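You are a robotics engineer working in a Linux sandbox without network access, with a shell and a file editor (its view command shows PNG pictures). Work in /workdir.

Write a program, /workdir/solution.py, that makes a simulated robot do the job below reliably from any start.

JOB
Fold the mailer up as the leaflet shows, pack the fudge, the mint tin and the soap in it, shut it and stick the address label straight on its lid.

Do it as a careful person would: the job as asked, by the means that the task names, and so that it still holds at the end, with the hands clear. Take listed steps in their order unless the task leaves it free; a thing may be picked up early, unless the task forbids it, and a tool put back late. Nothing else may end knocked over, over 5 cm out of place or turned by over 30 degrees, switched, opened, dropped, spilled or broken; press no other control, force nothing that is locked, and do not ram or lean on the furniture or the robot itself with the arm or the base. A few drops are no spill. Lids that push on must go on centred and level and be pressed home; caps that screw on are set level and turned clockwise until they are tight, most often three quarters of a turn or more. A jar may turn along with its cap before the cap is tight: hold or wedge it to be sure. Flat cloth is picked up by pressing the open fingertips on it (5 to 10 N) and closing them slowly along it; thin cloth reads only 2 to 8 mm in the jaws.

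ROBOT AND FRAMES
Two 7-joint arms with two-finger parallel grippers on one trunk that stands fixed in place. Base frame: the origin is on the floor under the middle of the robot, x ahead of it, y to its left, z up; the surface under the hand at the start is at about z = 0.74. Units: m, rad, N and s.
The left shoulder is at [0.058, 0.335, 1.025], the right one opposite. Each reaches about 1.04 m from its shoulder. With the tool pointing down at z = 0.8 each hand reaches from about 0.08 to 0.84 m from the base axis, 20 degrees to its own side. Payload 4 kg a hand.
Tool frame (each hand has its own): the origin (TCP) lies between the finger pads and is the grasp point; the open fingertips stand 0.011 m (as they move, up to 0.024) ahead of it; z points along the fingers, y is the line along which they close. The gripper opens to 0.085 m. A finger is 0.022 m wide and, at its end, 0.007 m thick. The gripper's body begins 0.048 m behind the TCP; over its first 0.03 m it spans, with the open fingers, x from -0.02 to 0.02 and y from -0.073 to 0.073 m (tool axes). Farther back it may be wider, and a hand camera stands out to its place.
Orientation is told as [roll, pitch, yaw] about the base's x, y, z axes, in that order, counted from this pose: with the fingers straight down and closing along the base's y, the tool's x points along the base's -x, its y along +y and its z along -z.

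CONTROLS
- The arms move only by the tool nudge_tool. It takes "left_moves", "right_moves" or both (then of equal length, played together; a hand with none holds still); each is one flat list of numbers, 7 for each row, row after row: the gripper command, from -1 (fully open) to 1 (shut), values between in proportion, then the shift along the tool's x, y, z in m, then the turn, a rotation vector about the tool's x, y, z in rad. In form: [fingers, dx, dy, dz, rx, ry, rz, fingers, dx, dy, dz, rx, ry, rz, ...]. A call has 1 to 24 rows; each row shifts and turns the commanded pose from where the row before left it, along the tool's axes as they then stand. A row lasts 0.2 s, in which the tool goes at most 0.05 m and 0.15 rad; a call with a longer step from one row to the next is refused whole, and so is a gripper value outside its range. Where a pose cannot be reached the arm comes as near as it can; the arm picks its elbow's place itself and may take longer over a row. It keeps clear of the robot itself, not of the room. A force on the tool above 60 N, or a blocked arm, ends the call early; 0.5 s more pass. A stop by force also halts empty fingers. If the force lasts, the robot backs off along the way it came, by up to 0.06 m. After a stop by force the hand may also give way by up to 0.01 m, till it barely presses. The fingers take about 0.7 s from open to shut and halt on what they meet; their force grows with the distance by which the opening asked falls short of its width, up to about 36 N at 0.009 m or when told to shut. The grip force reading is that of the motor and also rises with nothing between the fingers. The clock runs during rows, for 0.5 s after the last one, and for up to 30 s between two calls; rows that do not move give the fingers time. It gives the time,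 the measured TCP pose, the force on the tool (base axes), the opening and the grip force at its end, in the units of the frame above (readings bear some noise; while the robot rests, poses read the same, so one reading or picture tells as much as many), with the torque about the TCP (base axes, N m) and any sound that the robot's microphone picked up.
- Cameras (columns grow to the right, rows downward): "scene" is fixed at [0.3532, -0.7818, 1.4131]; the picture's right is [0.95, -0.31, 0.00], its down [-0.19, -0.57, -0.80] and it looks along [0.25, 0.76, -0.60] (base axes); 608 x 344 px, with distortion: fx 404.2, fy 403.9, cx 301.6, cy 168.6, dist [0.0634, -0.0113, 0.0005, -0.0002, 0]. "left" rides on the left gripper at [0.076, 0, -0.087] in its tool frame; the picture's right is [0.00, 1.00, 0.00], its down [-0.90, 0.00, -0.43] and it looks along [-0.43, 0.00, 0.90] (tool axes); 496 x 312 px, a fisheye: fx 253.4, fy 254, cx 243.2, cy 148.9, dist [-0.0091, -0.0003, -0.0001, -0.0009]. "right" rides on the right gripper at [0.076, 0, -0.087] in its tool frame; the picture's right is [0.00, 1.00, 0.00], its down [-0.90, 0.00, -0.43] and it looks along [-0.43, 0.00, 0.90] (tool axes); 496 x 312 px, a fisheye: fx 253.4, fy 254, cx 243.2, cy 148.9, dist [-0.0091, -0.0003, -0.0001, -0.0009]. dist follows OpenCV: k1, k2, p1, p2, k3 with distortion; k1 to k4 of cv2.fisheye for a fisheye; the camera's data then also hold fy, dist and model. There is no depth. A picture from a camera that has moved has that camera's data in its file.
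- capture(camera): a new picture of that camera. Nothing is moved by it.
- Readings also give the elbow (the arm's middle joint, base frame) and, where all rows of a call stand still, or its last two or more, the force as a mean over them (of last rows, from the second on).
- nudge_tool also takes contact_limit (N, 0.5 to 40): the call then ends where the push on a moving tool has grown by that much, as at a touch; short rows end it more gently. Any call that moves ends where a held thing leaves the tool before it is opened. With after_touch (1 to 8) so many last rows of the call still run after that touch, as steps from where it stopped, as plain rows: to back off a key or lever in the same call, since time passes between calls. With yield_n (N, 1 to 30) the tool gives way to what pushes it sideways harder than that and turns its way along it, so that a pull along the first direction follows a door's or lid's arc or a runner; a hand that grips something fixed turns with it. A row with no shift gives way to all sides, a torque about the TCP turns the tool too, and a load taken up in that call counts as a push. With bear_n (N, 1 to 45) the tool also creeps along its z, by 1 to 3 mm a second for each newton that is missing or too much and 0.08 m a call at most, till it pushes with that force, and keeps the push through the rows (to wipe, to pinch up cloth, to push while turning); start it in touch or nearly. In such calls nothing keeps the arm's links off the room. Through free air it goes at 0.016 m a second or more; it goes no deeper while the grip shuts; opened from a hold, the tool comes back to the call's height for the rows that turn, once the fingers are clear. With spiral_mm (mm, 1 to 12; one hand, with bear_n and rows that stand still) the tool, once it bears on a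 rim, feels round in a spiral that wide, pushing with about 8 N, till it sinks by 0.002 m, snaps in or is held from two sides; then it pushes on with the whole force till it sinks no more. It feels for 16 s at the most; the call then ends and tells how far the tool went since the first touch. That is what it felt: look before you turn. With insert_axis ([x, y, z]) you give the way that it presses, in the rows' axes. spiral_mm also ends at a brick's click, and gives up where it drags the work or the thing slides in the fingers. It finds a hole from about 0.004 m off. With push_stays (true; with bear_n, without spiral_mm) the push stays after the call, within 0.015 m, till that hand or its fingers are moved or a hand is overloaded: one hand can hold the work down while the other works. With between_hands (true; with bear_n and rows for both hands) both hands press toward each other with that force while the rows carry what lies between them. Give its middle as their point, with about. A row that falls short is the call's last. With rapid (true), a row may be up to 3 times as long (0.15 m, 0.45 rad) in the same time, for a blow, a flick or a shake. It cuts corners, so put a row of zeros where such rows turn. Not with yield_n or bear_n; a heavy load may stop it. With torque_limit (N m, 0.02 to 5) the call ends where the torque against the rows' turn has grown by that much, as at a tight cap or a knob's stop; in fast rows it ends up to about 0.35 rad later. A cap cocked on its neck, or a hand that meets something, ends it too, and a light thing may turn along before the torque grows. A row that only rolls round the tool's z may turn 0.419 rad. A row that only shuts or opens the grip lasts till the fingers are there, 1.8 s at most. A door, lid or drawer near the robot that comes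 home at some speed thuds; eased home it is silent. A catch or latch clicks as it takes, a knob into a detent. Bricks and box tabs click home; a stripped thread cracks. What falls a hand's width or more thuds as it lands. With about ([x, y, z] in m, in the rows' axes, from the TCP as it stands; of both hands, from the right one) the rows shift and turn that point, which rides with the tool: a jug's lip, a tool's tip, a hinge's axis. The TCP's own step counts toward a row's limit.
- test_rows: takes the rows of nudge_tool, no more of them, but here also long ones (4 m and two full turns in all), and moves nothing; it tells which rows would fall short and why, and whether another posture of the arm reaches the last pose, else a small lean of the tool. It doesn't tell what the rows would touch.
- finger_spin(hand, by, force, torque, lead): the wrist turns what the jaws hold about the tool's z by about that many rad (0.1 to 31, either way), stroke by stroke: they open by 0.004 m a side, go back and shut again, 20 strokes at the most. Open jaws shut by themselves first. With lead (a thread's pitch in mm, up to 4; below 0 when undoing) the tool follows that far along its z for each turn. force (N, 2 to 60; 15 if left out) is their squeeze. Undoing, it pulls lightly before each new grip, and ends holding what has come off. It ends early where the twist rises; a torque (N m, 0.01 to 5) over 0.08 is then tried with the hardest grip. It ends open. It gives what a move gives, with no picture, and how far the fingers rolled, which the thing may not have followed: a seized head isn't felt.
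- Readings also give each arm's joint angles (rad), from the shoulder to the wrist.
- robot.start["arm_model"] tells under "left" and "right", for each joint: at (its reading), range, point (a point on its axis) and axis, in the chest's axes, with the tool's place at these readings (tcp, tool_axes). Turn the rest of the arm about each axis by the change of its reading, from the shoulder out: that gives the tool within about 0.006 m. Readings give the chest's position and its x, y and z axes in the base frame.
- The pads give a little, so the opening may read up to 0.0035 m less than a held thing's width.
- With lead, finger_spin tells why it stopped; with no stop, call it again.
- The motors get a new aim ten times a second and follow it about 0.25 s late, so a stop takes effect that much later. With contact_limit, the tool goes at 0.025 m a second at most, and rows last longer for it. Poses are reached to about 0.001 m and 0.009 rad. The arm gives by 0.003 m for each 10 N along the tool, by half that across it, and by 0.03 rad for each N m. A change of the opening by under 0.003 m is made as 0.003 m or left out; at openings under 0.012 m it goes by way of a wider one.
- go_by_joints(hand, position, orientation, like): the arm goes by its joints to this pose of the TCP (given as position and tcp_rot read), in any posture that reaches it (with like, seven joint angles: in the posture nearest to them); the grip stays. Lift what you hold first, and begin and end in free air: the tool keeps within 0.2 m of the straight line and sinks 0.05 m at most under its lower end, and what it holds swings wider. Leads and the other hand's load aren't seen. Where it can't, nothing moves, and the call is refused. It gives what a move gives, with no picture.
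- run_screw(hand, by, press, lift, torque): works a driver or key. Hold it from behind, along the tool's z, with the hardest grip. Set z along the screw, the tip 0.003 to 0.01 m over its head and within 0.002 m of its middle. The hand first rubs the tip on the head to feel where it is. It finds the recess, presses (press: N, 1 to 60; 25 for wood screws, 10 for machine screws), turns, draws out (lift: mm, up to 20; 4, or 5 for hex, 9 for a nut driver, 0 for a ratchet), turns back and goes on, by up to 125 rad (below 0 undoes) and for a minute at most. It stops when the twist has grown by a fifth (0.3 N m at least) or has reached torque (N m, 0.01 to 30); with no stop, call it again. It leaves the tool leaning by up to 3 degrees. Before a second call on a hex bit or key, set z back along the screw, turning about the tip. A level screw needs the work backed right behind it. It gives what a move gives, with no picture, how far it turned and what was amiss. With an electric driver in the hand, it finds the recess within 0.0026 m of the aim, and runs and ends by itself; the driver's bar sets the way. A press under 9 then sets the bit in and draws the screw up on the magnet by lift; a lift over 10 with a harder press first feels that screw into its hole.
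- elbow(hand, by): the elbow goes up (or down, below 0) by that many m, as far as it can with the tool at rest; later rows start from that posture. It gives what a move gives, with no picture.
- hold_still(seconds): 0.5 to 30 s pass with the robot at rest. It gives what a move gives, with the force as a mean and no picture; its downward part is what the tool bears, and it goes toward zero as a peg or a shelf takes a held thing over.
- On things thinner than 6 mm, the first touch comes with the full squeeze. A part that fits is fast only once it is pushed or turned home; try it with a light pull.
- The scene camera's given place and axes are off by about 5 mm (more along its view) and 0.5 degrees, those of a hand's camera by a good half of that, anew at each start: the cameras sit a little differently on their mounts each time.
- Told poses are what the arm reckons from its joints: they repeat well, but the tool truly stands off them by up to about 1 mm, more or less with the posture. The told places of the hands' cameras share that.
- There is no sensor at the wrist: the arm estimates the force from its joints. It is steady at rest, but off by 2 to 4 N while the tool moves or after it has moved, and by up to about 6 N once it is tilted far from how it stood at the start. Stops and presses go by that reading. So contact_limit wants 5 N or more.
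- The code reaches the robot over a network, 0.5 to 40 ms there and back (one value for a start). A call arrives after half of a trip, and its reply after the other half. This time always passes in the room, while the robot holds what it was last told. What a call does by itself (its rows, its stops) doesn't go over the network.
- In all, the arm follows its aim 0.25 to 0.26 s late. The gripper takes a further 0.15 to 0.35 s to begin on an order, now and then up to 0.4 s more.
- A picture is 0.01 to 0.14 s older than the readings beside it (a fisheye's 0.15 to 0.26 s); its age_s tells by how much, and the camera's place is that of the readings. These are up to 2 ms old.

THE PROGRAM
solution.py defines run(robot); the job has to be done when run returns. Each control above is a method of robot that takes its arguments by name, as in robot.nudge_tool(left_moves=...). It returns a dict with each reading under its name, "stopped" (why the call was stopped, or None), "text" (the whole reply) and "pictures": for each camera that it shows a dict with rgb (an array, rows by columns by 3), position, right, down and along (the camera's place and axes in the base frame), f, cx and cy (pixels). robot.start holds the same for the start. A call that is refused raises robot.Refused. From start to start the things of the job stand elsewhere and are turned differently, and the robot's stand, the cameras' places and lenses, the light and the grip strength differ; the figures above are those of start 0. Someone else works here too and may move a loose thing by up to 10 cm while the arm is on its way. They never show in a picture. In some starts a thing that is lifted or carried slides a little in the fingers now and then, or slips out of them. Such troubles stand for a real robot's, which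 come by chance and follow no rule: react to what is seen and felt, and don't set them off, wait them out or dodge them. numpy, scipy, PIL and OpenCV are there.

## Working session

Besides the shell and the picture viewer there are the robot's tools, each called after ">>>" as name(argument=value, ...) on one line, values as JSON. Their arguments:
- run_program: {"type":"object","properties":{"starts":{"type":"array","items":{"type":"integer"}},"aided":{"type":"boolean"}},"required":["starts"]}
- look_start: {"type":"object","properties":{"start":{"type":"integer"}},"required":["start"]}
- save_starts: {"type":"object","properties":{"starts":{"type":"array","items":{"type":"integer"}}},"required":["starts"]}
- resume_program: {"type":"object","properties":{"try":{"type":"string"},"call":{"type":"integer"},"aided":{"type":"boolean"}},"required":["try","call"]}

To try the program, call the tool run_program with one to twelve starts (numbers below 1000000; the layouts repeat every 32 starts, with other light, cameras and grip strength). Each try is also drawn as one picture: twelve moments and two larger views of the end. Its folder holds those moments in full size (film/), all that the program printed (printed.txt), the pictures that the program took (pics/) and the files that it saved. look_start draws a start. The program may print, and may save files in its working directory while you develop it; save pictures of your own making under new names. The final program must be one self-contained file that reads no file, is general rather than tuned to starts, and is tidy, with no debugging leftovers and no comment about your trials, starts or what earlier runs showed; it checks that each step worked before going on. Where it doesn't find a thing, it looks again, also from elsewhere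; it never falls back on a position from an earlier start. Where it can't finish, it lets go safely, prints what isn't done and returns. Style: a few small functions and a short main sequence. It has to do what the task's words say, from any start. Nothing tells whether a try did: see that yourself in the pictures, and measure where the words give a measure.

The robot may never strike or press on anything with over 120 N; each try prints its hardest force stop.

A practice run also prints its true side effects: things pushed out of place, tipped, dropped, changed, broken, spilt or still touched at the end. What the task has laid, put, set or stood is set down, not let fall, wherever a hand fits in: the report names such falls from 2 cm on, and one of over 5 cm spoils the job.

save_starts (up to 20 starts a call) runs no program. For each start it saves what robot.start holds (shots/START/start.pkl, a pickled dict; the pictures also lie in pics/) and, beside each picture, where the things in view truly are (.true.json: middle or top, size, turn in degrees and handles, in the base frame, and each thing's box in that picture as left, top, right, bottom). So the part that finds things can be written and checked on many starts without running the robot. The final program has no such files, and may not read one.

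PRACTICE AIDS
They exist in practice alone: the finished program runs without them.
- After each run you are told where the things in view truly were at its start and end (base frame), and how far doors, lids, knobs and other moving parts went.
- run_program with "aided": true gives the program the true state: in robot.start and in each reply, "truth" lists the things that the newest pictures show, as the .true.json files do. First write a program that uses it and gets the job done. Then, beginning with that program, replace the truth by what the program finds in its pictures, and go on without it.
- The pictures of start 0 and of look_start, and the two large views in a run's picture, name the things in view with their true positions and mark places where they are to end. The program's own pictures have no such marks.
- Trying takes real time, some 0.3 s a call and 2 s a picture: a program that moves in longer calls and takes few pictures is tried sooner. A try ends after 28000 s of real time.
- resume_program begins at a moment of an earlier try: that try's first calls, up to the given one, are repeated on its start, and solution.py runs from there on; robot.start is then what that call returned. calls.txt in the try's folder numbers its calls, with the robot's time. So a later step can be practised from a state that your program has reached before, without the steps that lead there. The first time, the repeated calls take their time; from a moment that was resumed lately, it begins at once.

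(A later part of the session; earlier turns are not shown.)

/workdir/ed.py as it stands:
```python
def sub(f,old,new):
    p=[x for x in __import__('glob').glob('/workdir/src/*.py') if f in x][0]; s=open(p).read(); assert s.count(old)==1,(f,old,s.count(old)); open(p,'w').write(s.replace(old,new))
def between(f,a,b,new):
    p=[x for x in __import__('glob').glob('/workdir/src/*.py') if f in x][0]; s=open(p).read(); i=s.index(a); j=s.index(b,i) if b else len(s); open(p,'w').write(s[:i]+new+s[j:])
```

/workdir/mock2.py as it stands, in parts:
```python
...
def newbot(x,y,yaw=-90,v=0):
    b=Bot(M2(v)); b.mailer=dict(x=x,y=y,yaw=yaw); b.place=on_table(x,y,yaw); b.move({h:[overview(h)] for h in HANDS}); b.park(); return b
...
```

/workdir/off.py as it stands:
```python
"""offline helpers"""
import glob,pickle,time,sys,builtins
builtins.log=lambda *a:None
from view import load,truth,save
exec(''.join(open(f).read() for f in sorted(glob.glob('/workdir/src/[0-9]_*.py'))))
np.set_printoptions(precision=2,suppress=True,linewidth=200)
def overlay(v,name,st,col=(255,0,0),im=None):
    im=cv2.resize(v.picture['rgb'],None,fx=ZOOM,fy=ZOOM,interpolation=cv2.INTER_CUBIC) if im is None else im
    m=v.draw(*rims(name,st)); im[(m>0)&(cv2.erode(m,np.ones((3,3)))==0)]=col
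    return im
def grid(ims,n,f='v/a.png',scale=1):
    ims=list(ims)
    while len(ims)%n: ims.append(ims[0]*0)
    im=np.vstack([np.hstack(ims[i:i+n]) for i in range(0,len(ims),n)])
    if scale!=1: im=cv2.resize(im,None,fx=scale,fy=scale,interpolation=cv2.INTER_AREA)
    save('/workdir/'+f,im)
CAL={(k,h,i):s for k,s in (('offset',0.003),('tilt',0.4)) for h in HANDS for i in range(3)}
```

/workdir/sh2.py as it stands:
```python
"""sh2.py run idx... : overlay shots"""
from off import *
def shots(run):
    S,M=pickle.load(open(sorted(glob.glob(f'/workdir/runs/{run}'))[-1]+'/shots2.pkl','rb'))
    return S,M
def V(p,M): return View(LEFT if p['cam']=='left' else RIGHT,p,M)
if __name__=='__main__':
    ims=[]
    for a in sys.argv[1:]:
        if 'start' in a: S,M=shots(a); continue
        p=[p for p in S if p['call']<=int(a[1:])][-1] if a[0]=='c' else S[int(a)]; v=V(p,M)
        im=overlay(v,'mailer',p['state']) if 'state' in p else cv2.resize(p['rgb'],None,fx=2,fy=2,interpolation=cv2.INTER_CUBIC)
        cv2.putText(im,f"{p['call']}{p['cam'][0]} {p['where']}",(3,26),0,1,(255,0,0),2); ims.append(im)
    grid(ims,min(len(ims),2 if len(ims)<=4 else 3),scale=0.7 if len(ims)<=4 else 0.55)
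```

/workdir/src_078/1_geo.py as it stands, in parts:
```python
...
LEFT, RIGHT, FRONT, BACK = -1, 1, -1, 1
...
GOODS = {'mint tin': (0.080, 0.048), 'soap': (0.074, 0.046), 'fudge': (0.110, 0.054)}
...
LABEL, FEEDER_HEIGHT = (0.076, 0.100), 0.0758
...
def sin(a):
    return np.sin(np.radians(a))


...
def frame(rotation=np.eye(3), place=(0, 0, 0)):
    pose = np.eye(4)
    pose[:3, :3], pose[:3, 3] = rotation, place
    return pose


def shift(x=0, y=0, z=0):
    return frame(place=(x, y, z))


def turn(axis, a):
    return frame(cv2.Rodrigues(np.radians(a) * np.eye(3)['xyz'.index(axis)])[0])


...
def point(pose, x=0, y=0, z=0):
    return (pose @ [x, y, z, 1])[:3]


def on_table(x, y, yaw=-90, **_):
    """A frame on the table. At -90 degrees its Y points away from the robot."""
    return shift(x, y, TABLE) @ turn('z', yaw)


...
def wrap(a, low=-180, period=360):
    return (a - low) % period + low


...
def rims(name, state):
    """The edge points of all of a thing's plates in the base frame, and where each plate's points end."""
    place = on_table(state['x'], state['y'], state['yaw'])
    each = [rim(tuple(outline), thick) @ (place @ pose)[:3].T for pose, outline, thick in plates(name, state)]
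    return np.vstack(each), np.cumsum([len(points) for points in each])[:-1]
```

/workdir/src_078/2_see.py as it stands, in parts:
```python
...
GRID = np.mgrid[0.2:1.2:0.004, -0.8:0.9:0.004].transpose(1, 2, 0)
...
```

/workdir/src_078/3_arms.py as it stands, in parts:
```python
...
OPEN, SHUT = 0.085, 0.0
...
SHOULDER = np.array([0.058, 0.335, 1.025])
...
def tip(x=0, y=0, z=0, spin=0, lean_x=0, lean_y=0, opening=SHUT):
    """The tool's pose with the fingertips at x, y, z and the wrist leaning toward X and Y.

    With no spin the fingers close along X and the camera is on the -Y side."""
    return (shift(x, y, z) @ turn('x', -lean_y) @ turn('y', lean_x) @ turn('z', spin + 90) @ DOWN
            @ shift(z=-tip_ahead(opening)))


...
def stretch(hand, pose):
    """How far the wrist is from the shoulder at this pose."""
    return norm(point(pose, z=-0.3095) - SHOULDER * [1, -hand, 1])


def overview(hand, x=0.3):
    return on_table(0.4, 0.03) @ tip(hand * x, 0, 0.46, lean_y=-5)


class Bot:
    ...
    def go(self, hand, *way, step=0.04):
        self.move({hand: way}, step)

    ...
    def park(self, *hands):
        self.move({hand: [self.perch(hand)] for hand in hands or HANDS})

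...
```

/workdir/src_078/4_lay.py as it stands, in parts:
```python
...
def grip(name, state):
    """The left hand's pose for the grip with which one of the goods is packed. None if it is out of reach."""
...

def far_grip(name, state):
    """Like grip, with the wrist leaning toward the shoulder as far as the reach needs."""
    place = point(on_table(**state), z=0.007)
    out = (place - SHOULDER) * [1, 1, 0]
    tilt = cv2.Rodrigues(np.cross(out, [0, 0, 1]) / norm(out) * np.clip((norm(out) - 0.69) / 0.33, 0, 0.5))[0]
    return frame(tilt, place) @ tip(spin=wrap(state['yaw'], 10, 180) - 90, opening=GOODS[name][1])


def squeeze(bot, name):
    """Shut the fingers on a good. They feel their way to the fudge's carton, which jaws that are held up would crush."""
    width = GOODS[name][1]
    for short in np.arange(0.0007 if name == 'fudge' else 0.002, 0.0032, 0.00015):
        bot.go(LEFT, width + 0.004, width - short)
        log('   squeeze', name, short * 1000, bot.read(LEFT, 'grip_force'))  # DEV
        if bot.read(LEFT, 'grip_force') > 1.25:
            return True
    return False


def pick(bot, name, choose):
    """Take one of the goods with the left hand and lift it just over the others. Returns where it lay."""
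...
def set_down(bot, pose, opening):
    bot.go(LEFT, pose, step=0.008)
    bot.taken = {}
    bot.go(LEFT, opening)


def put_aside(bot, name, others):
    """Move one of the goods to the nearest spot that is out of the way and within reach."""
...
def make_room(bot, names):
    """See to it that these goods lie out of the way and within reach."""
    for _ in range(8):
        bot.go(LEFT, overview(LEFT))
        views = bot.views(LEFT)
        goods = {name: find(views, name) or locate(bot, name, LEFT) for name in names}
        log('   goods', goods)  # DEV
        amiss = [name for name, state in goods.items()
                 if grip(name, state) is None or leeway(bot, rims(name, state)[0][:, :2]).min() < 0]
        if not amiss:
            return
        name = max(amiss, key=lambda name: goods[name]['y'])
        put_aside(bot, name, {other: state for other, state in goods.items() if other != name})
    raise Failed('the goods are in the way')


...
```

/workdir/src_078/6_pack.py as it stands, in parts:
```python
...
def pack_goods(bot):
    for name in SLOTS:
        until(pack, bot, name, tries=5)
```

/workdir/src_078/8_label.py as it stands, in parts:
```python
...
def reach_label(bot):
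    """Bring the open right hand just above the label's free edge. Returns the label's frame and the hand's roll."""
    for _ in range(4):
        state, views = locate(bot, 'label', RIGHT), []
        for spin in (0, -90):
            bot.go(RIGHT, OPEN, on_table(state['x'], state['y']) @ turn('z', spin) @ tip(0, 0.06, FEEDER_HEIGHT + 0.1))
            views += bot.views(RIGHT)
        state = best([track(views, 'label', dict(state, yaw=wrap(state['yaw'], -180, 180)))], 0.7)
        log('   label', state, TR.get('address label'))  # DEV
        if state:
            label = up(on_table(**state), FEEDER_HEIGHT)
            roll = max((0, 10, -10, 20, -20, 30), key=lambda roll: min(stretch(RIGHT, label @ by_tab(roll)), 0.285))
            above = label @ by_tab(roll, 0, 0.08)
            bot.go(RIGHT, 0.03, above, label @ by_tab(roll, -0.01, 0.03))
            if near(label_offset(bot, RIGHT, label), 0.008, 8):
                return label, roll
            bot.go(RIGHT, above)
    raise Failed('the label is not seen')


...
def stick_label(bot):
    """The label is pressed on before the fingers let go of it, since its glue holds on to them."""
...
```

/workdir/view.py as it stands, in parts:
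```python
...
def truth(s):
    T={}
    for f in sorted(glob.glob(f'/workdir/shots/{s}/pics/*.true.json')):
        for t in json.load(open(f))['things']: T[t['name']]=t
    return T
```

View /workdir/runs/078_start118/film.png

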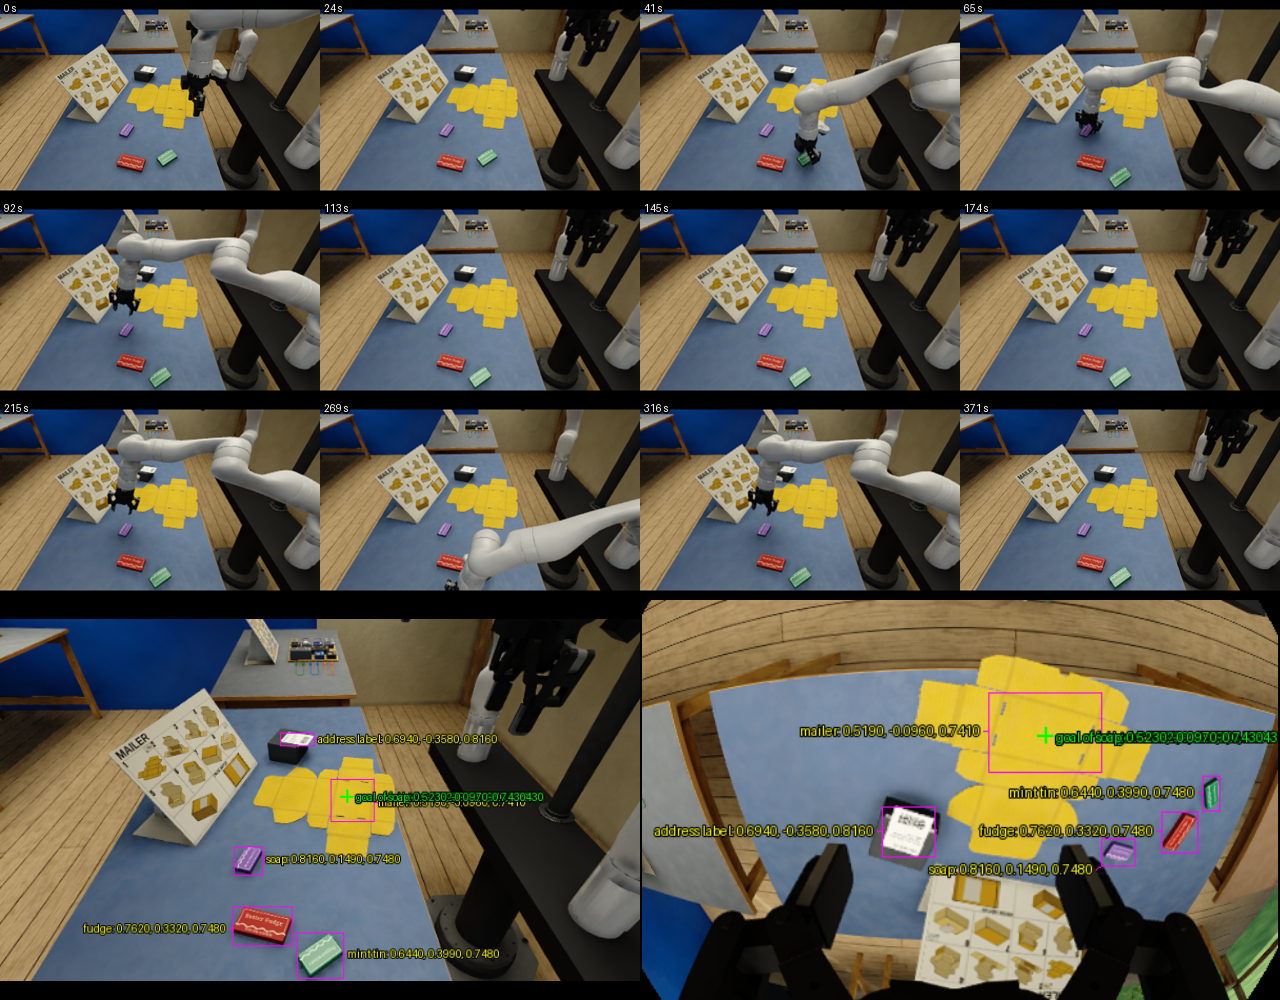

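```bash
cd /workdir && cat mv; sed -n 1,200p runs/078_start118/moves.txt | grep -v "^   squeeze" | sed -n 22,75p | cut -c1-200
```

```text
#!/bin/sh
# mv RUN from to : moves
awk -v a=$2 -v b=$3 '$1 ~ /^[0-9]+$/ {c=$1} c>=a && c<=b' /workdir/runs/$1/moves.txt | sed 's/ J[-0-9.,]*//g; s/<[a-z_<>]*:[0-9]*//; s/ t[0-9][0-9]*//; s/-0\([, ]\)/0\1/g' | awk 'NF>2' | cut -c1-170
30 pick:565<put_aside:594 t39
   best [0.86]
32 pick:568<put_aside:594 t40 l:e1,-0,-0 F0,-0,3 w66 g0 J-0.4,1.0,-0.8,1.4,0.8,1.1,2.0
33 pick:569<put_aside:594 t42 l:e0,-0,0 F0,-2,4 w66 g0 J-0.4,1.0,-0.8,1.4,0.8,1.0,2.0
34 squeeze:550<pick:570 t43 l:e-0,-0,0 F0,-2,4 w48 g17 J-0.4,1.0,-0.8,1.4,0.8,1.0,2.0
35 pick:572<put_aside:594 t44 l:e1,-0,1 F0,-2,1 w48 g18 J-0.4,1.0,-0.8,1.4,0.8,1.1,2.0
36 put_aside:597<make_room:614 t45 l:e0,1,-1 F1,-1,-1 w48 g17 J-0.5,1.1,-0.8,1.3,0.8,1.1,2.2
37 set_down:579<put_aside:598 t46 l:e1,0,0 F-0,-0,3 w48 g17 J-0.5,1.1,-0.8,1.3,0.8,1.1,2.2
38 set_down:581<put_aside:598 t47 l:e1,-0,0 F-0,-0,2 w66 g0 J-0.5,1.1,-0.8,1.3,0.8,1.1,2.2
39 put_aside:599<make_room:614 t48 l:e-0,0,-0 F-1,-0,1 w66 g0 J-0.5,1.0,-0.9,1.2,0.7,1.3,2.2
40 make_room:605<lay_out:643 t51 l:e-1,0,-0 F0,-1,2 w66 g0 J-1.2,0.3,-1.6,1.2,0.3,1.8,2.8
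41 make_room:606<lay_out:643 t52
   goods {mint tin:{x:0.6449 y:0.3999 yaw:-146.9 agreement:1} soap:{x:0.8028 y:0.1528 yaw:-109.6 agreement:1} fudge:{x:0.7637 y:0.3305 yaw:-17.03 agreement:1}}
43 locate:471<pick:560 t54 l:e-0,0,-0 F1,-1,1 w66 g0 J-1.2,0.3,-1.6,1.2,0.3,1.8,2.8
44 locate:472<pick:560 t55
46 pick:564<put_aside:594 t60 l:e-1,1,-1 F1,-0,2 w63 g0 J0.1,1.2,-0.7,0.5,0.7,1.3,1.5
47 pick:565<put_aside:594 t61
49 pick:564<put_aside:594 t62 l:e1,1,1 F2,-0,3 w63 g0 J0.1,1.2,-0.7,0.7,0.7,1.1,1.5
50 pick:565<put_aside:594 t63
52 pick:568<put_aside:594 t64 l:e-0,0,-0 F-0,0,3 w63 g0 J0.0,1.2,-0.7,0.7,0.7,1.1,1.5
53 pick:569<put_aside:594 t65 l:e-1,0,-1 F1,-0,3 w63 g0 J0.0,1.3,-0.7,0.7,0.8,1.1,1.5
54 squeeze:550<pick:570 t67 l:e0,0,4 F1,-1,3 w44 g1 J0.0,1.3,-0.7,0.7,0.7,1.1,1.5
   >> 54 squeeze:550 stopped in row 2 (left hand): the held thing left the tool; the commanded pose is now the measured one
55 squeeze:550<pick:570 t68 l:e1,-0,3 F0,-0,7 w44 g0 J0.0,1.3,-0.7,0.7,0.7,1.1,1.5
56 squeeze:550<pick:570 t70 l:e1,0,4 F2,-1,3 w44 g0 J0.0,1.3,-0.7,0.7,0.7,1.1,1.5
57 squeeze:550<pick:570 t72 l:e1,0,4 F1,-1,2 w44 g0 J0.0,1.3,-0.7,0.7,0.7,1.1,1.5
58 squeeze:550<pick:570 t73 l:e1,0,4 F2,-0,3 w44 g0 J0.0,1.3,-0.7,0.7,0.7,1.1,1.5
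59 squeeze:550<pick:570 t75 l:e1,0,4 F1,0,3 w44 g0 J0.0,1.3,-0.7,0.7,0.7,1.1,1.5
60 squeeze:550<pick:570 t76 l:e1,0,4 F1,0,2 w44 g0 J0.0,1.3,-0.7,0.7,0.7,1.1,1.5
61 squeeze:550<pick:570 t78 l:e1,-0,4 F1,1,3 w44 g1 J0.0,1.3,-0.7,0.7,0.7,1.1,1.5
62 squeeze:550<pick:570 t80 l:e1,0,4 F1,0,2 w43 g0 J0.0,1.3,-0.7,0.7,0.7,1.1,1.5
63 squeeze:550<pick:570 t82 l:e1,0,4 F1,1,4 w43 g0 J0.0,1.3,-0.7,0.7,0.7,1.1,1.5
64 pick:574<put_aside:594 t84 l:e0,-0,-0 F1,1,3 w64 g0 J0.1,1.2,-0.7,0.6,0.7,1.3,1.5
65 locate:471<pick:560 t87 l:e-0,-1,-1 F1,-0,2 w64 g0 J-1.2,0.3,-1.6,1.2,0.3,1.8,2.8
66 locate:472<pick:560 t88
68 pick:564<put_aside:594 t92 l:e-0,-1,0 F1,-0,2 w64 g0 J0.1,1.2,-0.7,0.5,0.7,1.3,1.4
69 pick:565<put_aside:594 t93
71 pick:564<put_aside:594 t95 l:e0,0,-0 F1,-1,3 w64 g0 J0.1,1.2,-0.7,0.7,0.7,1.1,1.5
72 pick:565<put_aside:594 t96
   best [0.88]
74 pick:568<put_aside:594 t97 l:e-0,0,-0 F1,2,3 w64 g0 J0.1,1.2,-0.7,0.7,0.7,1.1,1.5
75 pick:569<put_aside:594 t98 l:e0,0,-0 F2,1,3 w64 g0 J0.1,1.3,-0.6,0.7,0.7,1.1,1.5
76 squeeze:550<pick:570 t100 l:e0,0,3 F1,0,6 w44 g1 J0.1,1.3,-0.6,0.7,0.7,1.1,1.5
77 squeeze:550<pick:570 t102 l:e1,-0,3 F0,-0,7 w45 g2 J0.0,1.3,-0.6,0.7,0.7,1.1,1.5
78 pick:572<put_aside:594 t103 l:e-0,0,0 F-0,1,1 w44 g0 J0.1,1.2,-0.6,0.7,0.7,1.1,1.5
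79 put_aside:597<make_room:614 t106 l:e0,-0,-1 F0,1,2 w44 g0 J-0.7,1.1,-0.8,1.2,0.7,0.9,1.8
80 set_down:579<put_aside:598 t108 l:e0,-0,-1 F-1,0,5 w44 g0 J-0.6,1.1,-0.7,1.2,0.7,0.8,1.8
81 set_down:581<put_aside:598 t109 l:e-1,-0,-1 F-0,0,4 w64 g0 J-0.6,1.1,-0.7,1.2,0.7,0.8,1.8
82 put_aside:599<make_room:614 t110 l:e-1,0,-0 F-2,-0,2 w64 g0 J-0.7,1.0,-0.8,1.1,0.7,1.0,1.9
83 make_room:605<lay_out:643 t114 l:e0,1,0 F0,-1,1 w64 g0 J-1.2,0.3,-1.6,1.2,0.3,1.8,2.8
84 make_room:606<lay_out:643 t114
   goods {mint tin:{x:0.645 y:0.3991 yaw:-146.8 agreement:1} soap:{x:0.8079 y:0.1505 yaw:-109.2 agreement:1} fudge:{x:0.7636 y:0.3302 yaw:-16.89 agreement:1}}
86 locate:471<pick:560 t117 l:e-0,-0,-0 F0,-1,2 w64 g0 J-1.2,0.3,-1.6,1.2,0.3,1.8,2.8
87 locate:472<pick:560 t118
```

```bash
cd /workdir && tail -14 runs/078_start115/moves.txt | cut -c1-250; cat mock2.py | head -80
```

```text
== shut_lid() call 509 t932
== shut_mailer call 509 t932
510 locate:471<reach_label:1039 t935 r:e-0,0,1 F0,0,-0 w59 g0 J-0.9,0.4,-1.8,1.2,0.5,1.9,2.4
511 locate:472<reach_label:1039 t936
   best [0.71, 0.4]
513 locate:471<reach_label:1039 t938 r:e0,-0,0 F-0,0,1 w59 g0 J-1.2,0.5,-1.9,1.2,0.6,2.0,2.7
514 locate:472<reach_label:1039 t939
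516 reach_label:1041<stick_label:1110 t944 r:e-53,9,38 F-1,-0,0 w85 g0 J-0.3,1.2,-1.8,0.4,1.7,1.9,3.1
   >> 516 reach_label:1041 right hand out of reach, approached as far as the arm can: row 12 (row 12: joint 7 at its end (1 is at the shoulder); short by 0.026 m and 0.0 rad)
FAILED run:1157 label_mailer:1132 until:850 <genexpr>:850 stick_label:1110 reach_label:1041 go:417 move:412 play:400 a pose is out of reach
517 withdraw:1148<run:1163 t946 l:e-0,-0,0 F1,-0,-3 w72 g0 J-1.0,0.5,-1.9,1.2,0.6,2.0,2.5
518 withdraw:1148<run:1163 t949 r:e0,-0,1 F-0,-0,1 w85 g0 J-0.8,0.5,-1.8,1.2,0.6,1.9,2.4
== end call 518 t949
real 1392
"""kinematic dry run with IK for the src/ program"""
from off import *
import mock, builtins
from scipy.optimize import lsq_linear
builtins.mark=lambda *a:None
AM=load(0)['arm_model']
def fk(h,q):
    m=AM[h]; T=shift(z=1.025); P=[];A=[]
    for a,p,d in zip(np.array(m['axis']),np.array(m['point']),q-np.array(m['at'])):
        P.append(point(T,*p)); A.append(T[:3,:3]@a); R=cv2.Rodrigues(a/norm(a)*d)[0]; T=T@frame(R,p-R@p)
    T=T@frame(np.array(m['tool_axes']).T,m['tcp']); A=np.array(A)
    return T,np.r_[np.cross(A,point(T)-P).T,A.T]
REST={'left':np.array([-.3,.55,-.9,1.5,.45,1.35,2.5]),'right':np.array([.22,.37,-.45,1.4,.16,1.41,2.47])}
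def ik(h,q,G):
    lo,hi=np.array(AM[h]['range']).T; W=np.array([1,1,1,.3,.3,.3])
    for i in range(12):
        T,J=fk(h,q); e=np.r_[point(G)-point(T),T[:3,:3]@twist(T,G)]
        if i>1 and norm(e*W)<1e-4: break
        pull=(REST[h]-q)*np.array([1,1,1,1,1,0,0])*(0.02 if i==0 else 0)
        q=q+lsq_linear(np.r_[J*W[:,None],0.02*np.eye(7)],np.r_[e*W,0.02*pull],(np.maximum(lo-q,-.3)-1e-9,np.minimum(hi-q,.3)+1e-9),method='bvls').x
    return q,norm(e[:3]),norm(e[3:])
class M2(mock.Mock):
    def __init__(s,verbose=0):
        s.q={h:REST[h].copy() for h in REST}; s.v=verbose; s.bad=[]
        mock.Mock.__init__(s,0,0,0)
        for h in REST: s.T[h]=fk(h,s.q[h])[0]
        s.start=s.reply()
    def reply(s):
        r=mock.Mock.reply(s); r['text']='heard: click'
        for h in REST: r[h+'_joint angles']=s.q[h]; r[h+'_grip_force']=4; r[h+'_opening']=s.w[h]
        return r
    def nudge_tool(s,**k):
        M={h:np.reshape(k[h+'_moves'],(-1,7)) for h in REST if h+'_moves' in k}
        best=(1,); short={h:(0,0) for h in M}; low={h:(1,'') for h in M}; mar={h:(9,0) for h in M}
        for i in range(len(next(iter(M.values())))):
            for h in M:
                r=M[h][i]; s.T[h]=s.T[h]@frame(cv2.Rodrigues(r[4:])[0],r[1:4]); s.w[h]=(1-r[0])*.0425
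                assert norm(r[1:4])<=.05 and norm(r[4:])<=.15
                s.q[h],a,b=ik(h,s.q[h],s.T[h]); short[h]=max(short[h],(a,b))
                g=np.abs(np.array(AM[h]["range"])-s.q[h][:,None]).min(1)[:6]; mar[h]=min(mar[h],(g.min(),g.argmin()+1))
                P,N=mock.world(s.T[h],s.w[h]); m=N!='pad'; j=P[m,2].argmin(); low[h]=min(low[h],(P[m,2][j]-.74,str(N[m][j])))
            best=min(best,mock.clearance(s.T['left'],s.w['left'],s.T['right'],s.w['right'])); s.t+=.2
        s.t+=.5; o=''
        if best[0]<.006: o+=f' HANDS {best[0]*1000:.0f} {best[1]}-{best[2]}'
        for h in M:
            if short[h][0]>.0007: o+=f' SHORT {h} {short[h][0]*1000:.0f}mm {short[h][1]:.2f}'
            if mar[h][0]<.1: o+=f' J{mar[h][1]} {h}'
            if low[h][0]<.007: o+=f' LOW {h} {low[h][0]*1000:.0f} {low[h][1]}'
        if o: s.bad.append(o)
        if (o and s.v>=0) or s.v>0:
            f=sys._getframe(1)
            while f.f_code.co_name in('move','go','play'): f=f.f_back
            print(f'{f.f_code.co_name}+{f.f_lineno-f.f_code.co_firstlineno}',o,*[h[0]+str(s.q[h].round(1)) for h in M])
        return s.reply()
def fake_look(s,*creases,hands=tuple(HANDS)):
    s.move({h:[s.perch(h)] for h in hands}); s.mailer['agreement']=1; return []
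Bot.look=fake_look
def newbot(x,y,yaw=-90,v=0):
    b=Bot(M2(v)); b.mailer=dict(x=x,y=y,yaw=yaw); b.place=on_table(x,y,yaw); b.move({h:[overview(h)] for h in HANDS}); b.park(); return b
if __name__=='__main__':
    b=newbot(*map(float,sys.argv[1:5]))
    for f in sys.argv[5:]: eval(f if '(' in f else f+'(b)')
    print('time',round(b.robot.t))
```

```bash
cd /workdir && cat off.py view.py | head -60; grep -l "mock2" *.py; cat t14.py | head -50
```

```text
"""offline helpers"""
import glob,pickle,time,sys,builtins
builtins.log=lambda *a:None
from view import load,truth,save
exec(''.join(open(f).read() for f in sorted(glob.glob('/workdir/src/[0-9]_*.py'))))
np.set_printoptions(precision=2,suppress=True,linewidth=200)
def overlay(v,name,st,col=(255,0,0),im=None):
    im=cv2.resize(v.picture['rgb'],None,fx=ZOOM,fy=ZOOM,interpolation=cv2.INTER_CUBIC) if im is None else im
    m=v.draw(*rims(name,st)); im[(m>0)&(cv2.erode(m,np.ones((3,3)))==0)]=col
    return im
def grid(ims,n,f='v/a.png',scale=1):
    ims=list(ims)
    while len(ims)%n: ims.append(ims[0]*0)
    im=np.vstack([np.hstack(ims[i:i+n]) for i in range(0,len(ims),n)])
    if scale!=1: im=cv2.resize(im,None,fx=scale,fy=scale,interpolation=cv2.INTER_AREA)
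    save('/workdir/'+f,im)
CAL={(k,h,i):s for k,s in (('offset',0.003),('tilt',0.4)) for h in HANDS for i in range(3)}
import pickle, cv2, numpy as np, sys
def load(s): return pickle.load(open(f'/workdir/shots/{s}/start.pkl','rb'))
def save(name,rgb,scale=1):
    if scale!=1: rgb=cv2.resize(rgb,None,fx=scale,fy=scale,interpolation=cv2.INTER_CUBIC)
    cv2.imwrite(name,rgb[:,:,::-1])
import json,glob
def truth(s):
    T={}
    for f in sorted(glob.glob(f'/workdir/shots/{s}/pics/*.true.json')):
        for t in json.load(open(f))['things']: T[t['name']]=t
    return T
t5.py
"""goods/label finders on all recorded pictures"""
from sh2 import *
import warnings; warnings.simplefilter('ignore')
def one(run):
    S,M=shots(run); o=run; n_=0
    for i,p in enumerate(S):
        w=p['where'].split(':')[0]
        if w not in('locate','pick','make_room') and i>1 or not p['truth']: continue
        v=V(p,M); T={t['name']:t for t in p['truth']}
        names=[n for n in GOODS if n in T and abs(T[n]['centre'][2]-.748)<.002] if p['cam']=='left' else ['label']
        if w=='pick': names=[min(names,key=lambda n:norm(np.subtract(T[n]['centre'],np.array(p['position'])+0.15*np.array(p['along']))))]
        for n in names:
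            t=T.get('address label' if n=='label' else n)
            if not t: continue
            r=track([v],n,dict(x=t['centre'][0]+.007,y=t['centre'][1]-.003,yaw=t['yaw']+np.random.uniform(-90,90)*(.06 if S[i-1]['where'].startswith('pick') else 1))) if w=='pick' else find([v],n); n_+=1
            e=None if r is None else np.array([(r['x']-t['centre'][0])*1000,(r['y']-t['centre'][1])*1000,wrap(r['yaw']-t['yaw'],-90,180),r['agreement']])
            if e is None or norm(e[:2])>(4 if w=='pick' else 8) or abs(e[2])>(1.5 if w=='pick' else 4) or e[3]<(.65 if w=='pick' else .9): o+=f"\n  {p['call']} {w} {n} {e}"
    return o+f' n={n_}'
if __name__=='__main__':
    import multiprocessing; cv2.setNumThreads(1)
    for o in multiprocessing.Pool(2).imap(one,[r[5:] for a in sys.argv[1:] for r in sorted(glob.glob('runs/'+a+'*'))]): print(o)
```

```bash
cd /workdir && cat > t15.py <<'E'
from off import *
for s in range(32):
    T=truth(s); o=f'{s:2d}'
    for n in GOODS:
        if n not in T: o+=f' {n[:4]} ?'; continue
        t=T[n]; st=dict(x=t['centre'][0],y=t['centre'][1],yaw=t['yaw'])
        d=norm(np.array(t['centre'][:2])-SHOULDER[:2]); g=far_grip(n,st)
        o+=f" | {n[:4]} {st['x']:.2f},{st['y']:.2f} d{d:.2f} {'ok' if grip(n,st) is not None else 'NO'} t{np.degrees(np.arcsin(abs(g[2,1]))):2.0f}"
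    t=T.get('address label')
    if t: o+=f" | lab {t['centre'][0]:.2f},{t['centre'][1]:.2f} {t['yaw']:.0f}"
    print(o)
E
python3 t15.py
```

```text
 0 | mint 0.57,0.36 d0.51 ok t 0 | soap 0.50,0.25 d0.45 ok t 0 | fudg 0.67,0.25 d0.62 ok t 0 | lab 0.68,-0.42 -108
 1 | mint 0.51,0.55 d0.50 ok t 0 | soap 0.44,0.40 d0.38 ok t 0 | fudg 0.68,0.44 d0.63 ok t 0 | lab 0.43,-0.33 -65
 2 | mint 0.59,0.23 d0.54 ok t 0 | soap 0.46,0.28 d0.40 ok t 0 | fudg 0.73,0.32 d0.67 ok t 0 | lab 0.49,-0.42 -105
 3 | mint 0.42,0.19 d0.39 ok t 0 | soap 0.36,0.41 d0.31 ok t 0 | fudg 0.61,0.39 d0.55 ok t 0 | lab 0.47,-0.39 -121
 4 | mint 0.69,0.15 d0.65 ok t 0 | soap 0.51,0.28 d0.45 ok t 0 | fudg 0.63,0.34 d0.57 ok t 0 | lab 0.66,-0.35 -64
 5 | mint 0.74,0.30 d0.68 ok t 0 | soap 0.59,0.34 d0.53 ok t 0 | fudg 0.61,0.50 d0.58 ok t 0 | lab 0.58,-0.33 -69
 6 | mint 0.52,0.20 d0.48 ok t 0 | soap 0.61,0.33 d0.55 ok t 0 | fudg 0.74,0.41 d0.69 ok t 0 | lab 0.58,-0.47 -62
 7 | mint 0.72,0.27 d0.67 ok t 0 | soap 0.53,0.44 d0.48 ok t 0 | fudg 0.65,0.42 d0.60 ok t 0 | lab 0.51,-0.31 -109
 8 | mint 0.38,0.32 d0.32 ok t 0 | soap 0.71,0.35 d0.65 ok t 0 | fudg 0.57,0.31 d0.52 ok t 0 | lab 0.44,-0.33 -78
 9 | mint 0.68,0.38 d0.62 ok t 0 | soap 0.51,0.29 d0.45 ok t 0 | fudg 0.76,0.26 d0.71 ok t 0 | lab 0.64,-0.37 -77
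10 | mint 0.57,0.45 d0.52 ok t 0 | soap 0.53,0.33 d0.47 ok t 0 | fudg 0.80,0.27 d0.75 ok t 6 | lab 0.57,-0.33 -107
11 | mint 0.71,0.58 d0.70 ok t 1 | soap 0.59,0.56 d0.58 ok t 0 | fudg 0.82,0.45 d0.77 NO t12 | lab 0.62,-0.28 -108
12 | mint 0.60,0.42 d0.55 ok t 0 | soap 0.49,0.51 d0.47 ok t 0 | fudg 0.78,0.33 d0.72 ok t 2 | lab 0.56,-0.39 -112
13 | mint 0.66,0.16 d0.63 ok t 0 | soap 0.48,0.37 d0.42 ok t 0 | fudg 0.45,0.09 d0.47 ok t 0 | lab 0.50,-0.45 -88
14 | mint 0.52,0.28 d0.47 ok t 0 | soap 0.77,0.21 d0.73 ok t 2 | fudg 0.65,0.38 d0.60 ok t 0 | lab 0.65,-0.46 -70
15 | mint 0.61,0.34 d0.55 ok t 0 | soap 0.72,0.34 d0.66 ok t 0 | fudg 0.79,0.18 d0.75 ok t 4 | lab 0.54,-0.45 -80
16 | mint 0.40,0.11 d0.41 ok t 0 | soap 0.63,0.29 d0.57 ok t 0 | fudg 0.69,0.43 d0.64 ok t 0 | lab 0.44,-0.39 -75
17 | mint 0.71,0.33 d0.65 NO t 0 | soap 0.46,0.33 d0.40 ok t 0 | fudg 0.63,0.46 d0.58 ok t 0 | lab 0.52,-0.30 -127
18 | mint 0.51,0.34 d0.45 ok t 0 | soap 0.46,0.43 d0.41 ok t 0 | fudg 0.73,0.35 d0.68 ok t 0 | lab 0.52,-0.36 -90
19 | mint 0.57,0.36 d0.52 ok t 0 | soap 0.73,0.18 d0.69 ok t 0 | fudg 0.61,0.24 d0.56 ok t 0 | lab 0.72,-0.46 -52
20 | mint 0.63,0.28 d0.58 ok t 0 | soap 0.54,0.38 d0.48 ok t 0 | fudg 0.81,0.32 d0.75 ok t 6 | lab 0.61,-0.34 -88
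21 | mint 0.70,0.30 d0.64 ok t 0 | soap 0.53,0.32 d0.47 ok t 0 | fudg 0.37,0.29 d0.32 ok t 0 | lab 0.55,-0.39 -113
22 | mint 0.61,0.32 d0.55 ok t 0 | soap 0.80,0.15 d0.77 NO t13 | fudg 0.76,0.33 d0.70 ok t 1 | lab 0.69,-0.36 -111
23 | mint 0.53,0.40 d0.48 ok t 0 | soap 0.45,0.46 d0.41 ok t 0 | fudg 0.75,0.35 d0.69 ok t 0 | lab 0.52,-0.34 -119
24 | mint 0.41,0.46 d0.38 ok t 0 | soap 0.47,0.36 d0.41 ok t 0 | fudg 0.64,0.44 d0.59 ok t 0 | lab 0.43,-0.29 -115
25 | mint 0.67,0.43 d0.62 ok t 0 | soap 0.42,0.36 d0.37 ok t 0 | fudg 0.51,0.49 d0.48 ok t 0 | lab 0.58,-0.29 -80
26 | mint 0.52,0.37 d0.46 ok t 0 | soap 0.45,0.27 d0.39 ok t 0 | fudg 0.68,0.32 d0.62 ok t 0 | lab 0.59,-0.45 -63
27 | mint 0.51,0.46 d0.47 ok t 0 | soap 0.38,0.46 d0.34 ok t 0 | fudg 0.66,0.30 d0.60 ok t 0 | lab 0.49,-0.30 -119
28 | mint 0.51,0.28 d0.46 ok t 0 | soap 0.48,0.40 d0.43 ok t 0 | fudg 0.70,0.19 d0.66 ok t 0 | lab 0.49,-0.40 -122
29 | mint 0.50,0.40 d0.45 ok t 0 | soap 0.62,0.47 d0.58 ok t 0 | fudg 0.67,0.35 d0.61 ok t 0 | lab 0.53,-0.29 -53
30 | mint 0.70,0.37 d0.64 NO t 0 | soap 0.48,0.32 d0.42 ok t 0 | fudg 0.71,0.19 d0.67 ok t 0 | lab 0.62,-0.41 -102
31 | mint 0.77,0.35 d0.71 NO t 1 | soap 0.63,0.31 d0.57 ok t 0 | fudg 0.61,0.47 d0.57 ok t 0 | lab 0.65,-0.25 -116
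```

```bash
cd /workdir && cat sh2.py | head -30; python3 sh2.py 078_start115 c512 c515
```

```text
"""sh2.py run idx... : overlay shots"""
from off import *
def shots(run):
    S,M=pickle.load(open(sorted(glob.glob(f'/workdir/runs/{run}'))[-1]+'/shots2.pkl','rb'))
    return S,M
def V(p,M): return View(LEFT if p['cam']=='left' else RIGHT,p,M)
if __name__=='__main__':
    ims=[]
    for a in sys.argv[1:]:
        if 'start' in a: S,M=shots(a); continue
        p=[p for p in S if p['call']<=int(a[1:])][-1] if a[0]=='c' else S[int(a)]; v=V(p,M)
        im=overlay(v,'mailer',p['state']) if 'state' in p else cv2.resize(p['rgb'],None,fx=2,fy=2,interpolation=cv2.INTER_CUBIC)
        cv2.putText(im,f"{p['call']}{p['cam'][0]} {p['where']}",(3,26),0,1,(255,0,0),2); ims.append(im)
    grid(ims,min(len(ims),2 if len(ims)<=4 else 3),scale=0.7 if len(ims)<=4 else 0.55)
```

View /workdir/v/a.png

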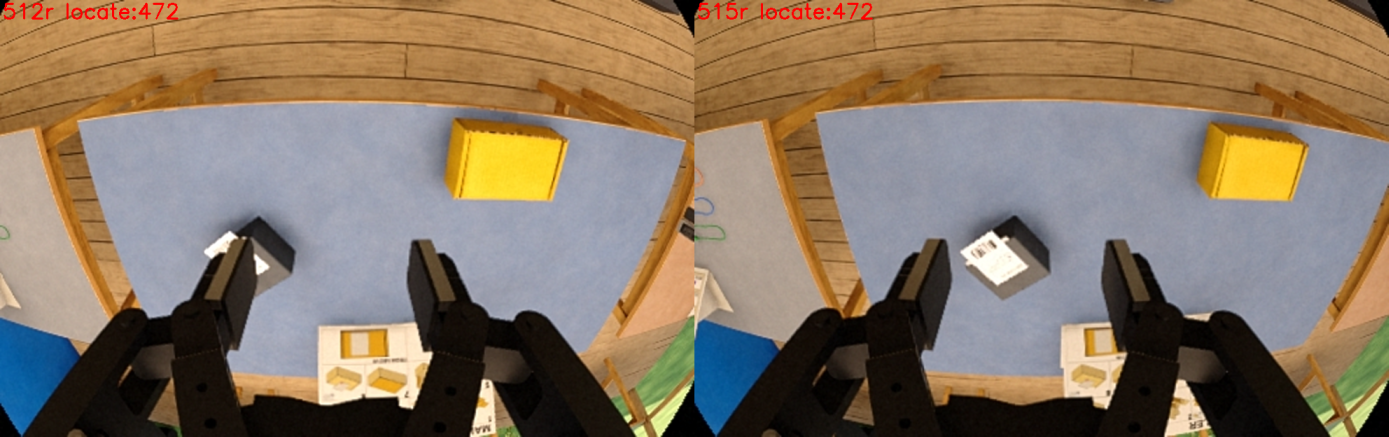

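```bash
cd /workdir && python3 - <<'E'
from ed import *
sub('3_', '''def overview(hand, x=0.3):''', '''def leaning(hand, pose):
    """The pose with the wrist leaning toward the shoulder, about the fingertips, as far as the reach needs."""
    pivot = point(pose, z=0.022)
    out = (pivot - SHOULDER * [1, -hand, 1]) * [1, 1, 0]
    tilt = np.cross(out, [0, 0, 1]) / norm(out) * max(stretch(hand, pose) - 0.69, 0) / 0.32
    return frame(cv2.Rodrigues(tilt)[0], pivot) @ shift(*-pivot) @ pose


def overview(hand, x=0.3):''')
between('4_', 'def far_grip', 'def squeeze', '''def far_grip(name, state):
    """The pose for a grip that reaches farther. None if it would lean so that one finger passes over the good."""
    place = on_table(state['x'], state['y'], wrap(state['yaw'], 10, 180) - 90)
    pose = leaning(LEFT, place @ tip(z=0.0065, opening=GOODS[name][1]))
    return pose if abs(pose[2, 1]) < sin(7) else None


def rake(bot, name, state):
    """Draw one of the goods a little toward the shoulder, with the fingertips behind it."""
    x, y, _ = point(on_table(**state)) - SHOULDER
    outward = on_table(state['x'], state['y'], np.degrees(np.arctan2(y, x)) - 90)
    behind = np.max((rims(name, state)[0] - point(outward)) @ outward[:3, 1]) + 0.025
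    above, start, end = (leaning(LEFT, outward @ tip(0, y, z, 180, opening=0.03))
                         for y, z in ((behind, 0.07), (behind, 0.01), (-0.015, 0.008)))
    bot.go(LEFT, 0.03, above, above, start)
    bot.go(LEFT, end, step=0.015)
    bot.go(LEFT, above)


''')
sub('4_', '''        put_aside(bot, name, {other: state for other, state in goods.items() if other != name})
''', '''        state = goods.pop(name)
        if far_grip(name, state) is None:
            rake(bot, name, state)
        else:
            put_aside(bot, name, goods)
''')
sub('4_', '''    for _ in range(8):
        bot.go(LEFT, overview(LEFT))''', '''    for _ in range(10):
        bot.go(LEFT, overview(LEFT))''')
sub('8_', '''        for spin in (0, -90):
            bot.go(RIGHT, OPEN, on_table(state['x'], state['y']) @ turn('z', spin) @ tip(0, 0.06, FEEDER_HEIGHT + 0.1))
''', '''        for yaw in (120, 210):
            bot.go(RIGHT, OPEN, leaning(RIGHT, on_table(state['x'], state['y'], yaw) @ tip(0, 0.06, FEEDER_HEIGHT + 0.1)))
''')
E
cat mock.py | head -60; cat t5.py
```

```text
"""kinematic dry run: python3 mock.py x y yaw  (solution.py) -> reach / hand-hand clearance per call"""
import sys, numpy as np
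from scipy.spatial import cKDTree
from scipy.spatial.transform import Rotation as Rot
DOWN = np.diag([-1.0, 1.0, -1.0])
def boxp(x0,x1,y0,y1,z0,z1,d=0.006):
    g=[np.linspace(a,b,max(2,int(abs(b-a)/d)+1)) for a,b in((x0,x1),(y0,y1),(z0,z1))]
    I=np.stack(np.meshgrid(*[np.arange(len(a)) for a in g],indexing='ij'),-1).reshape(-1,3)
    keep=((I==0)|(I==[len(a)-1 for a in g])).any(1)
    return np.stack(np.meshgrid(*g,indexing='ij'),-1).reshape(-1,3)[keep]
_c={}
def cloud(w):
    w=round(w,2)
    if w in _c: return _c[w]
    t=np.sqrt(0.0575**2-(w/2-0.0057)**2)-0.033; P=[];N=[]
    def add(n,p): P.append(p); N.extend([n]*len(p))
    for s in(1,-1):
        add('pad',boxp(-.011,.011,s*w/2,s*(w/2+.0075),t-.04,t))
        a=np.array([w/2+.031,t-.047]); b=np.array([.062+.011*min(1,w/.04),-.064-.02*w/.085])
        for k in np.linspace(0,1,9):
            y,z=a+k*(b-a); add('link',boxp(-.019,.019,s*(y-.025),s*y,z-.002,z+.002))
    th=np.linspace(0,6.28,36)
    for z in np.arange(-.32,-.047,.008):
        r=.047 if z<-.14 else .04
        add('body',np.c_[(r if z<-.078 else .02)*np.cos(th),r*np.sin(th),th*0+z])
    add('cam',boxp(.058,.096,-.02,.02,-.115,-.078)); add('bracket',boxp(.04,.085,-.025,.025,-.17,-.11))
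    add('box',boxp(-.07,-.04,-.02,.02,-.125,-.095))
    _c[w]=np.vstack(P),np.array(N); return _c[w]
SH={'left':np.array([.058,.335,1.025]),'right':np.array([.058,-.335,1.025])}
def reach(h,T):
    W=T[:3,3]-.3095*T[:3,2]; d=np.linalg.norm(W-SH[h]); return min(d-.245,.733-d)
def world(T,w): P,N=cloud(w); return P@T[:3,:3].T+T[:3,3],N
def clearance(TL,wl,TR,wr):
    A,NA=world(TL,wl);B,NB=world(TR,wr); d,i=cKDTree(A).query(B,distance_upper_bound=.05); k=d.argmin()
    return (d[k],NA[i[k]],NB[k]) if np.isfinite(d[k]) else (.05,'','')
class Mock:
    class Refused(Exception): pass
    def __init__(s,x,y,yaw):
        s.T={h:np.eye(4) for h in SH}; s.w={h:.085 for h in SH}; s.t=0; s.n=0; s.yaw={h:0 for h in SH}
        for h,p in(('left',[.5,.25,1.0]),('right',[.45,-.25,1.05])): s.T[h][:3,:3]=DOWN; s.T[h][:3,3]=p
        s.truth=[dict(name='mailer',centre=[x,y,.741],yaw=yaw,tilt=0)]; s.start=s.reply()
    def reply(s):
        r=dict(time_s=s.t,stopped=None,text='time_s',truth=s.truth,pictures={c:{} for c in('left','right','scene')})
        for h in SH: r.update({h+'_position':s.T[h][:3,3].copy(),h+'_tcp_rot':Rot.from_matrix(s.T[h][:3,:3]@DOWN).as_euler('xyz'),h+'_opening':s.w[h],h+'_ft_force':[0,0,0],h+'_joint angles':[0]*7,h+'_elbow':[2]*3})
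        return r
    def capture(s,camera): return s.reply()
    def hold_still(s,seconds): s.t+=seconds; return s.reply()
    def nudge_tool(s,**k):
        M={h:np.reshape(k[h+'_moves'],(-1,7)) for h in SH if h+'_moves' in k}; s.n+=1
        best=(1,);rc={h:1 for h in M};low={h:(1,'') for h in M}
        for i in range(len(next(iter(M.values())))):
            for h in M:
                r=M[h][i];D=np.eye(4);D[:3,3]=r[1:4];D[:3,:3]=Rot.from_rotvec(r[4:]).as_matrix(); s.T[h]=s.T[h]@D; s.w[h]=(1-r[0])*.0425
                s.yaw[h]-=np.degrees(r[6])
                rc[h]=min(rc[h],reach(h,s.T[h])); P,N=world(s.T[h],s.w[h]); m=N!='pad'; j=P[m,2].argmin(); low[h]=min(low[h],(P[m,2][j]-.74,str(N[m][j])))
            best=min(best,clearance(s.T['left'],s.w['left'],s.T['right'],s.w['right'])); s.t+=.2
        s.t+=.5; o=''
        if best[0]<.015: o+=f' HANDS {best[0]*1000:.0f} {best[1]}-{best[2]}'
        for h in M:
            if rc[h]<.02: o+=f' REACH {h} {rc[h]*1000:.0f}'
from mock2 import *
o=[]
for s in range(32):
    t=truth(s)['address label']; L=on_table(*t['centre'][:2],t['yaw'])
    lean,phi=next((l,p) for l in (40,35,30,25,20) for p in (0,15,-15,25,-25,35) if 0.26<norm(point(L@tip(0,-.037,.0758,-90,p,-l),z=-.325)-SHOULDER*[1,-1,1])<.715)
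    b=newbot(.52,.03,v=-1); g=L@tip(0,-.037,.0758,-90,phi,-lean)
    b.go(RIGHT,0.03,up(g,.1),up(back(g,.015),.03),back(g,.015),g,up(g,.05),up(g,.11))
    b.go(RIGHT,b.box@tip(.02,.02,.19,-90,phi,-40),b.box@tip(.02,-.034,.082,-90,phi,-50))
    o.append(f'{s}:{lean},{phi}'+''.join(b.robot.bad))
print(o)
```

```bash
cd /workdir && cat > t16.py <<'E'
"""IK dry run of labelling / goods handling over the layouts, with jitter"""
from mock2 import *
import off, multiprocessing
def label(a):
    s,j=a; rng=np.random.default_rng(s+100*j); t=truth(s)['address label']
    st=dict(x=t['centre'][0]+(j>0)*rng.uniform(-.04,.06),y=t['centre'][1]+(j>0)*rng.uniform(-.05,.05),yaw=t['yaw'] if j==0 else rng.uniform(-132,-48),agreement=1)
    b=newbot(.53,.02,v=-1); b.views=lambda *h:[]
    off.find=lambda v,n:dict(st); off.track=lambda v,n,s:dict(st)
    off.label_offset=lambda b,h,p:None if b.taken and h==RIGHT else np.eye(4)
    stick_label(b)
    return f"{s}.{j} {st['x']:.2f},{st['y']:.2f},{st['yaw']:.0f}"+''.join(b.robot.bad) if b.robot.bad else ''
def goods(a):
    s,j=a; rng=np.random.default_rng(s+100*j); T=truth(s)
    W={n:dict(x=T[n]['centre'][0]+(j>0)*rng.uniform(-.03,.08),y=T[n]['centre'][1]+(j>0)*rng.uniform(-.05,.05),yaw=T[n]['yaw']+(j>0)*rng.uniform(0,180),agreement=1) for n in GOODS}
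    b=newbot(*T['mailer']['centre'][:2],T['mailer']['yaw'],v=-1); b.views=lambda *h:[]; b.robot.bad.clear(); ev=[]
    y=max(.03,T['label feeder']['centre'][1]+.075+.375); b.edge=min(.47,min(w['x'] for w in W.values())-.06,T['mailer']['centre'][0]-.12); b.end=max(.58,max(w['y'] for w in W.values())+.08)
    b.flat_place=on_table(.5,y); b.place=on_table(.515,y)
    off.find=lambda v,n:dict(W[n]); off.track=lambda v,n,s:dict(W[n]); off.check_held=lambda *a:None
    off.from_above=lambda *a:np.ones(GRID.shape[:2],bool)
    def pick2(b,n,c): b.n=n; return pick(b,n,c)
    def set2(b,pose,o):
        d=point(pose)-point(b.taken[LEFT]); W[b.n]['x']+=d[0]; W[b.n]['y']+=d[1]; set_down(b,pose,o); ev.append(b.n[0])
    def rake2(b,n,st):
        rake(b,n,st); p=np.array([st['x'],st['y']]); d=(p-SHOULDER[:2]); p-=d/norm(d)*.05; W[n].update(x=p[0],y=p[1]); ev.append('R'+n[0])
    off.pick,off.set_down,off.rake=pick2,set2,rake2
    try:
        make_room(b,GOODS); ev.append('|'); b.mailer={'x':.53,'y':.02,'yaw':-90,('top',RIGHT):90}; b.park(); pack_goods(b)
    except Failed as e: ev.append(str(e))
    bad=[x for x in b.robot.bad]
    return f"{s}.{j} {' '.join(ev)}"+''.join(bad) if bad or len(ev)>7 or len(ev[-1])>1 else ''
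if __name__=='__main__':
    cv2.setNumThreads(1)
    for o in multiprocessing.Pool(2).imap(globals()[sys.argv[1]],[(s,j) for j in range(int(sys.argv[2])) for s in range(32)]):
        if o: print(o[:260])
E
time python3 t16.py label 3; time python3 t16.py goods 3
```

```text
multiprocessing.pool.RemoteTraceback: 
"""
Traceback (most recent call last):
  File "/workdir/t16.py", line 10, in label
    stick_label(b)
    ~~~~~~~~~~~^^^
  File "<string>", line 1133, in stick_label
  File "<string>", line 1067, in reach_label
NameError: name 'TR' is not defined
"""

The above exception was the direct cause of the following exception:

Traceback (most recent call last):
  File "/workdir/t16.py", line 33, in <module>
    for o in multiprocessing.Pool(2).imap(globals()[sys.argv[1]],[(s,j) for j in range(int(sys.argv[2])) for s in range(32)]):
             ~~~~~~~~~~~~~~~~~~~~~~~~~~~~^^^^^^^^^^^^^^^^^^^^^^^^^^^^^^^^^^^^^^^^^^^^^^^^^^^^^^^^^^^^^^^^^^^^^^^^^^^^^^^^^^^^
NameError: name 'TR' is not defined

real	0m1.513s
user	0m1.866s
sys	0m0.148s
multiprocessing.pool.RemoteTraceback: 
"""
Traceback (most recent call last):
  File "/workdir/t16.py", line 16, in goods
    y=max(.03,T['label feeder']['centre'][1]+.075+.375); b.edge=min(.47,min(w['x'] for w in W.values())-.06,T['mailer']['centre'][0]-.12); b.end=max(.58,max(w['y'] for w in W.values())+.08)
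              ~^^^^^^^^^^^^^^^^
KeyError: 'label feeder'
"""

The above exception was the direct cause of the following exception:

Traceback (most recent call last):
  File "/workdir/t16.py", line 33, in <module>
    for o in multiprocessing.Pool(2).imap(globals()[sys.argv[1]],[(s,j) for j in range(int(sys.argv[2])) for s in range(32)]):
             ~~~~~~~~~~~~~~~~~~~~~~~~~~~~^^^^^^^^^^^^^^^^^^^^^^^^^^^^^^^^^^^^^^^^^^^^^^^^^^^^^^^^^^^^^^^^^^^^^^^^^^^^^^^^^^^^
KeyError: 'label feeder'

real	0m1.094s
user	0m1.249s
sys	0m0.147s
```

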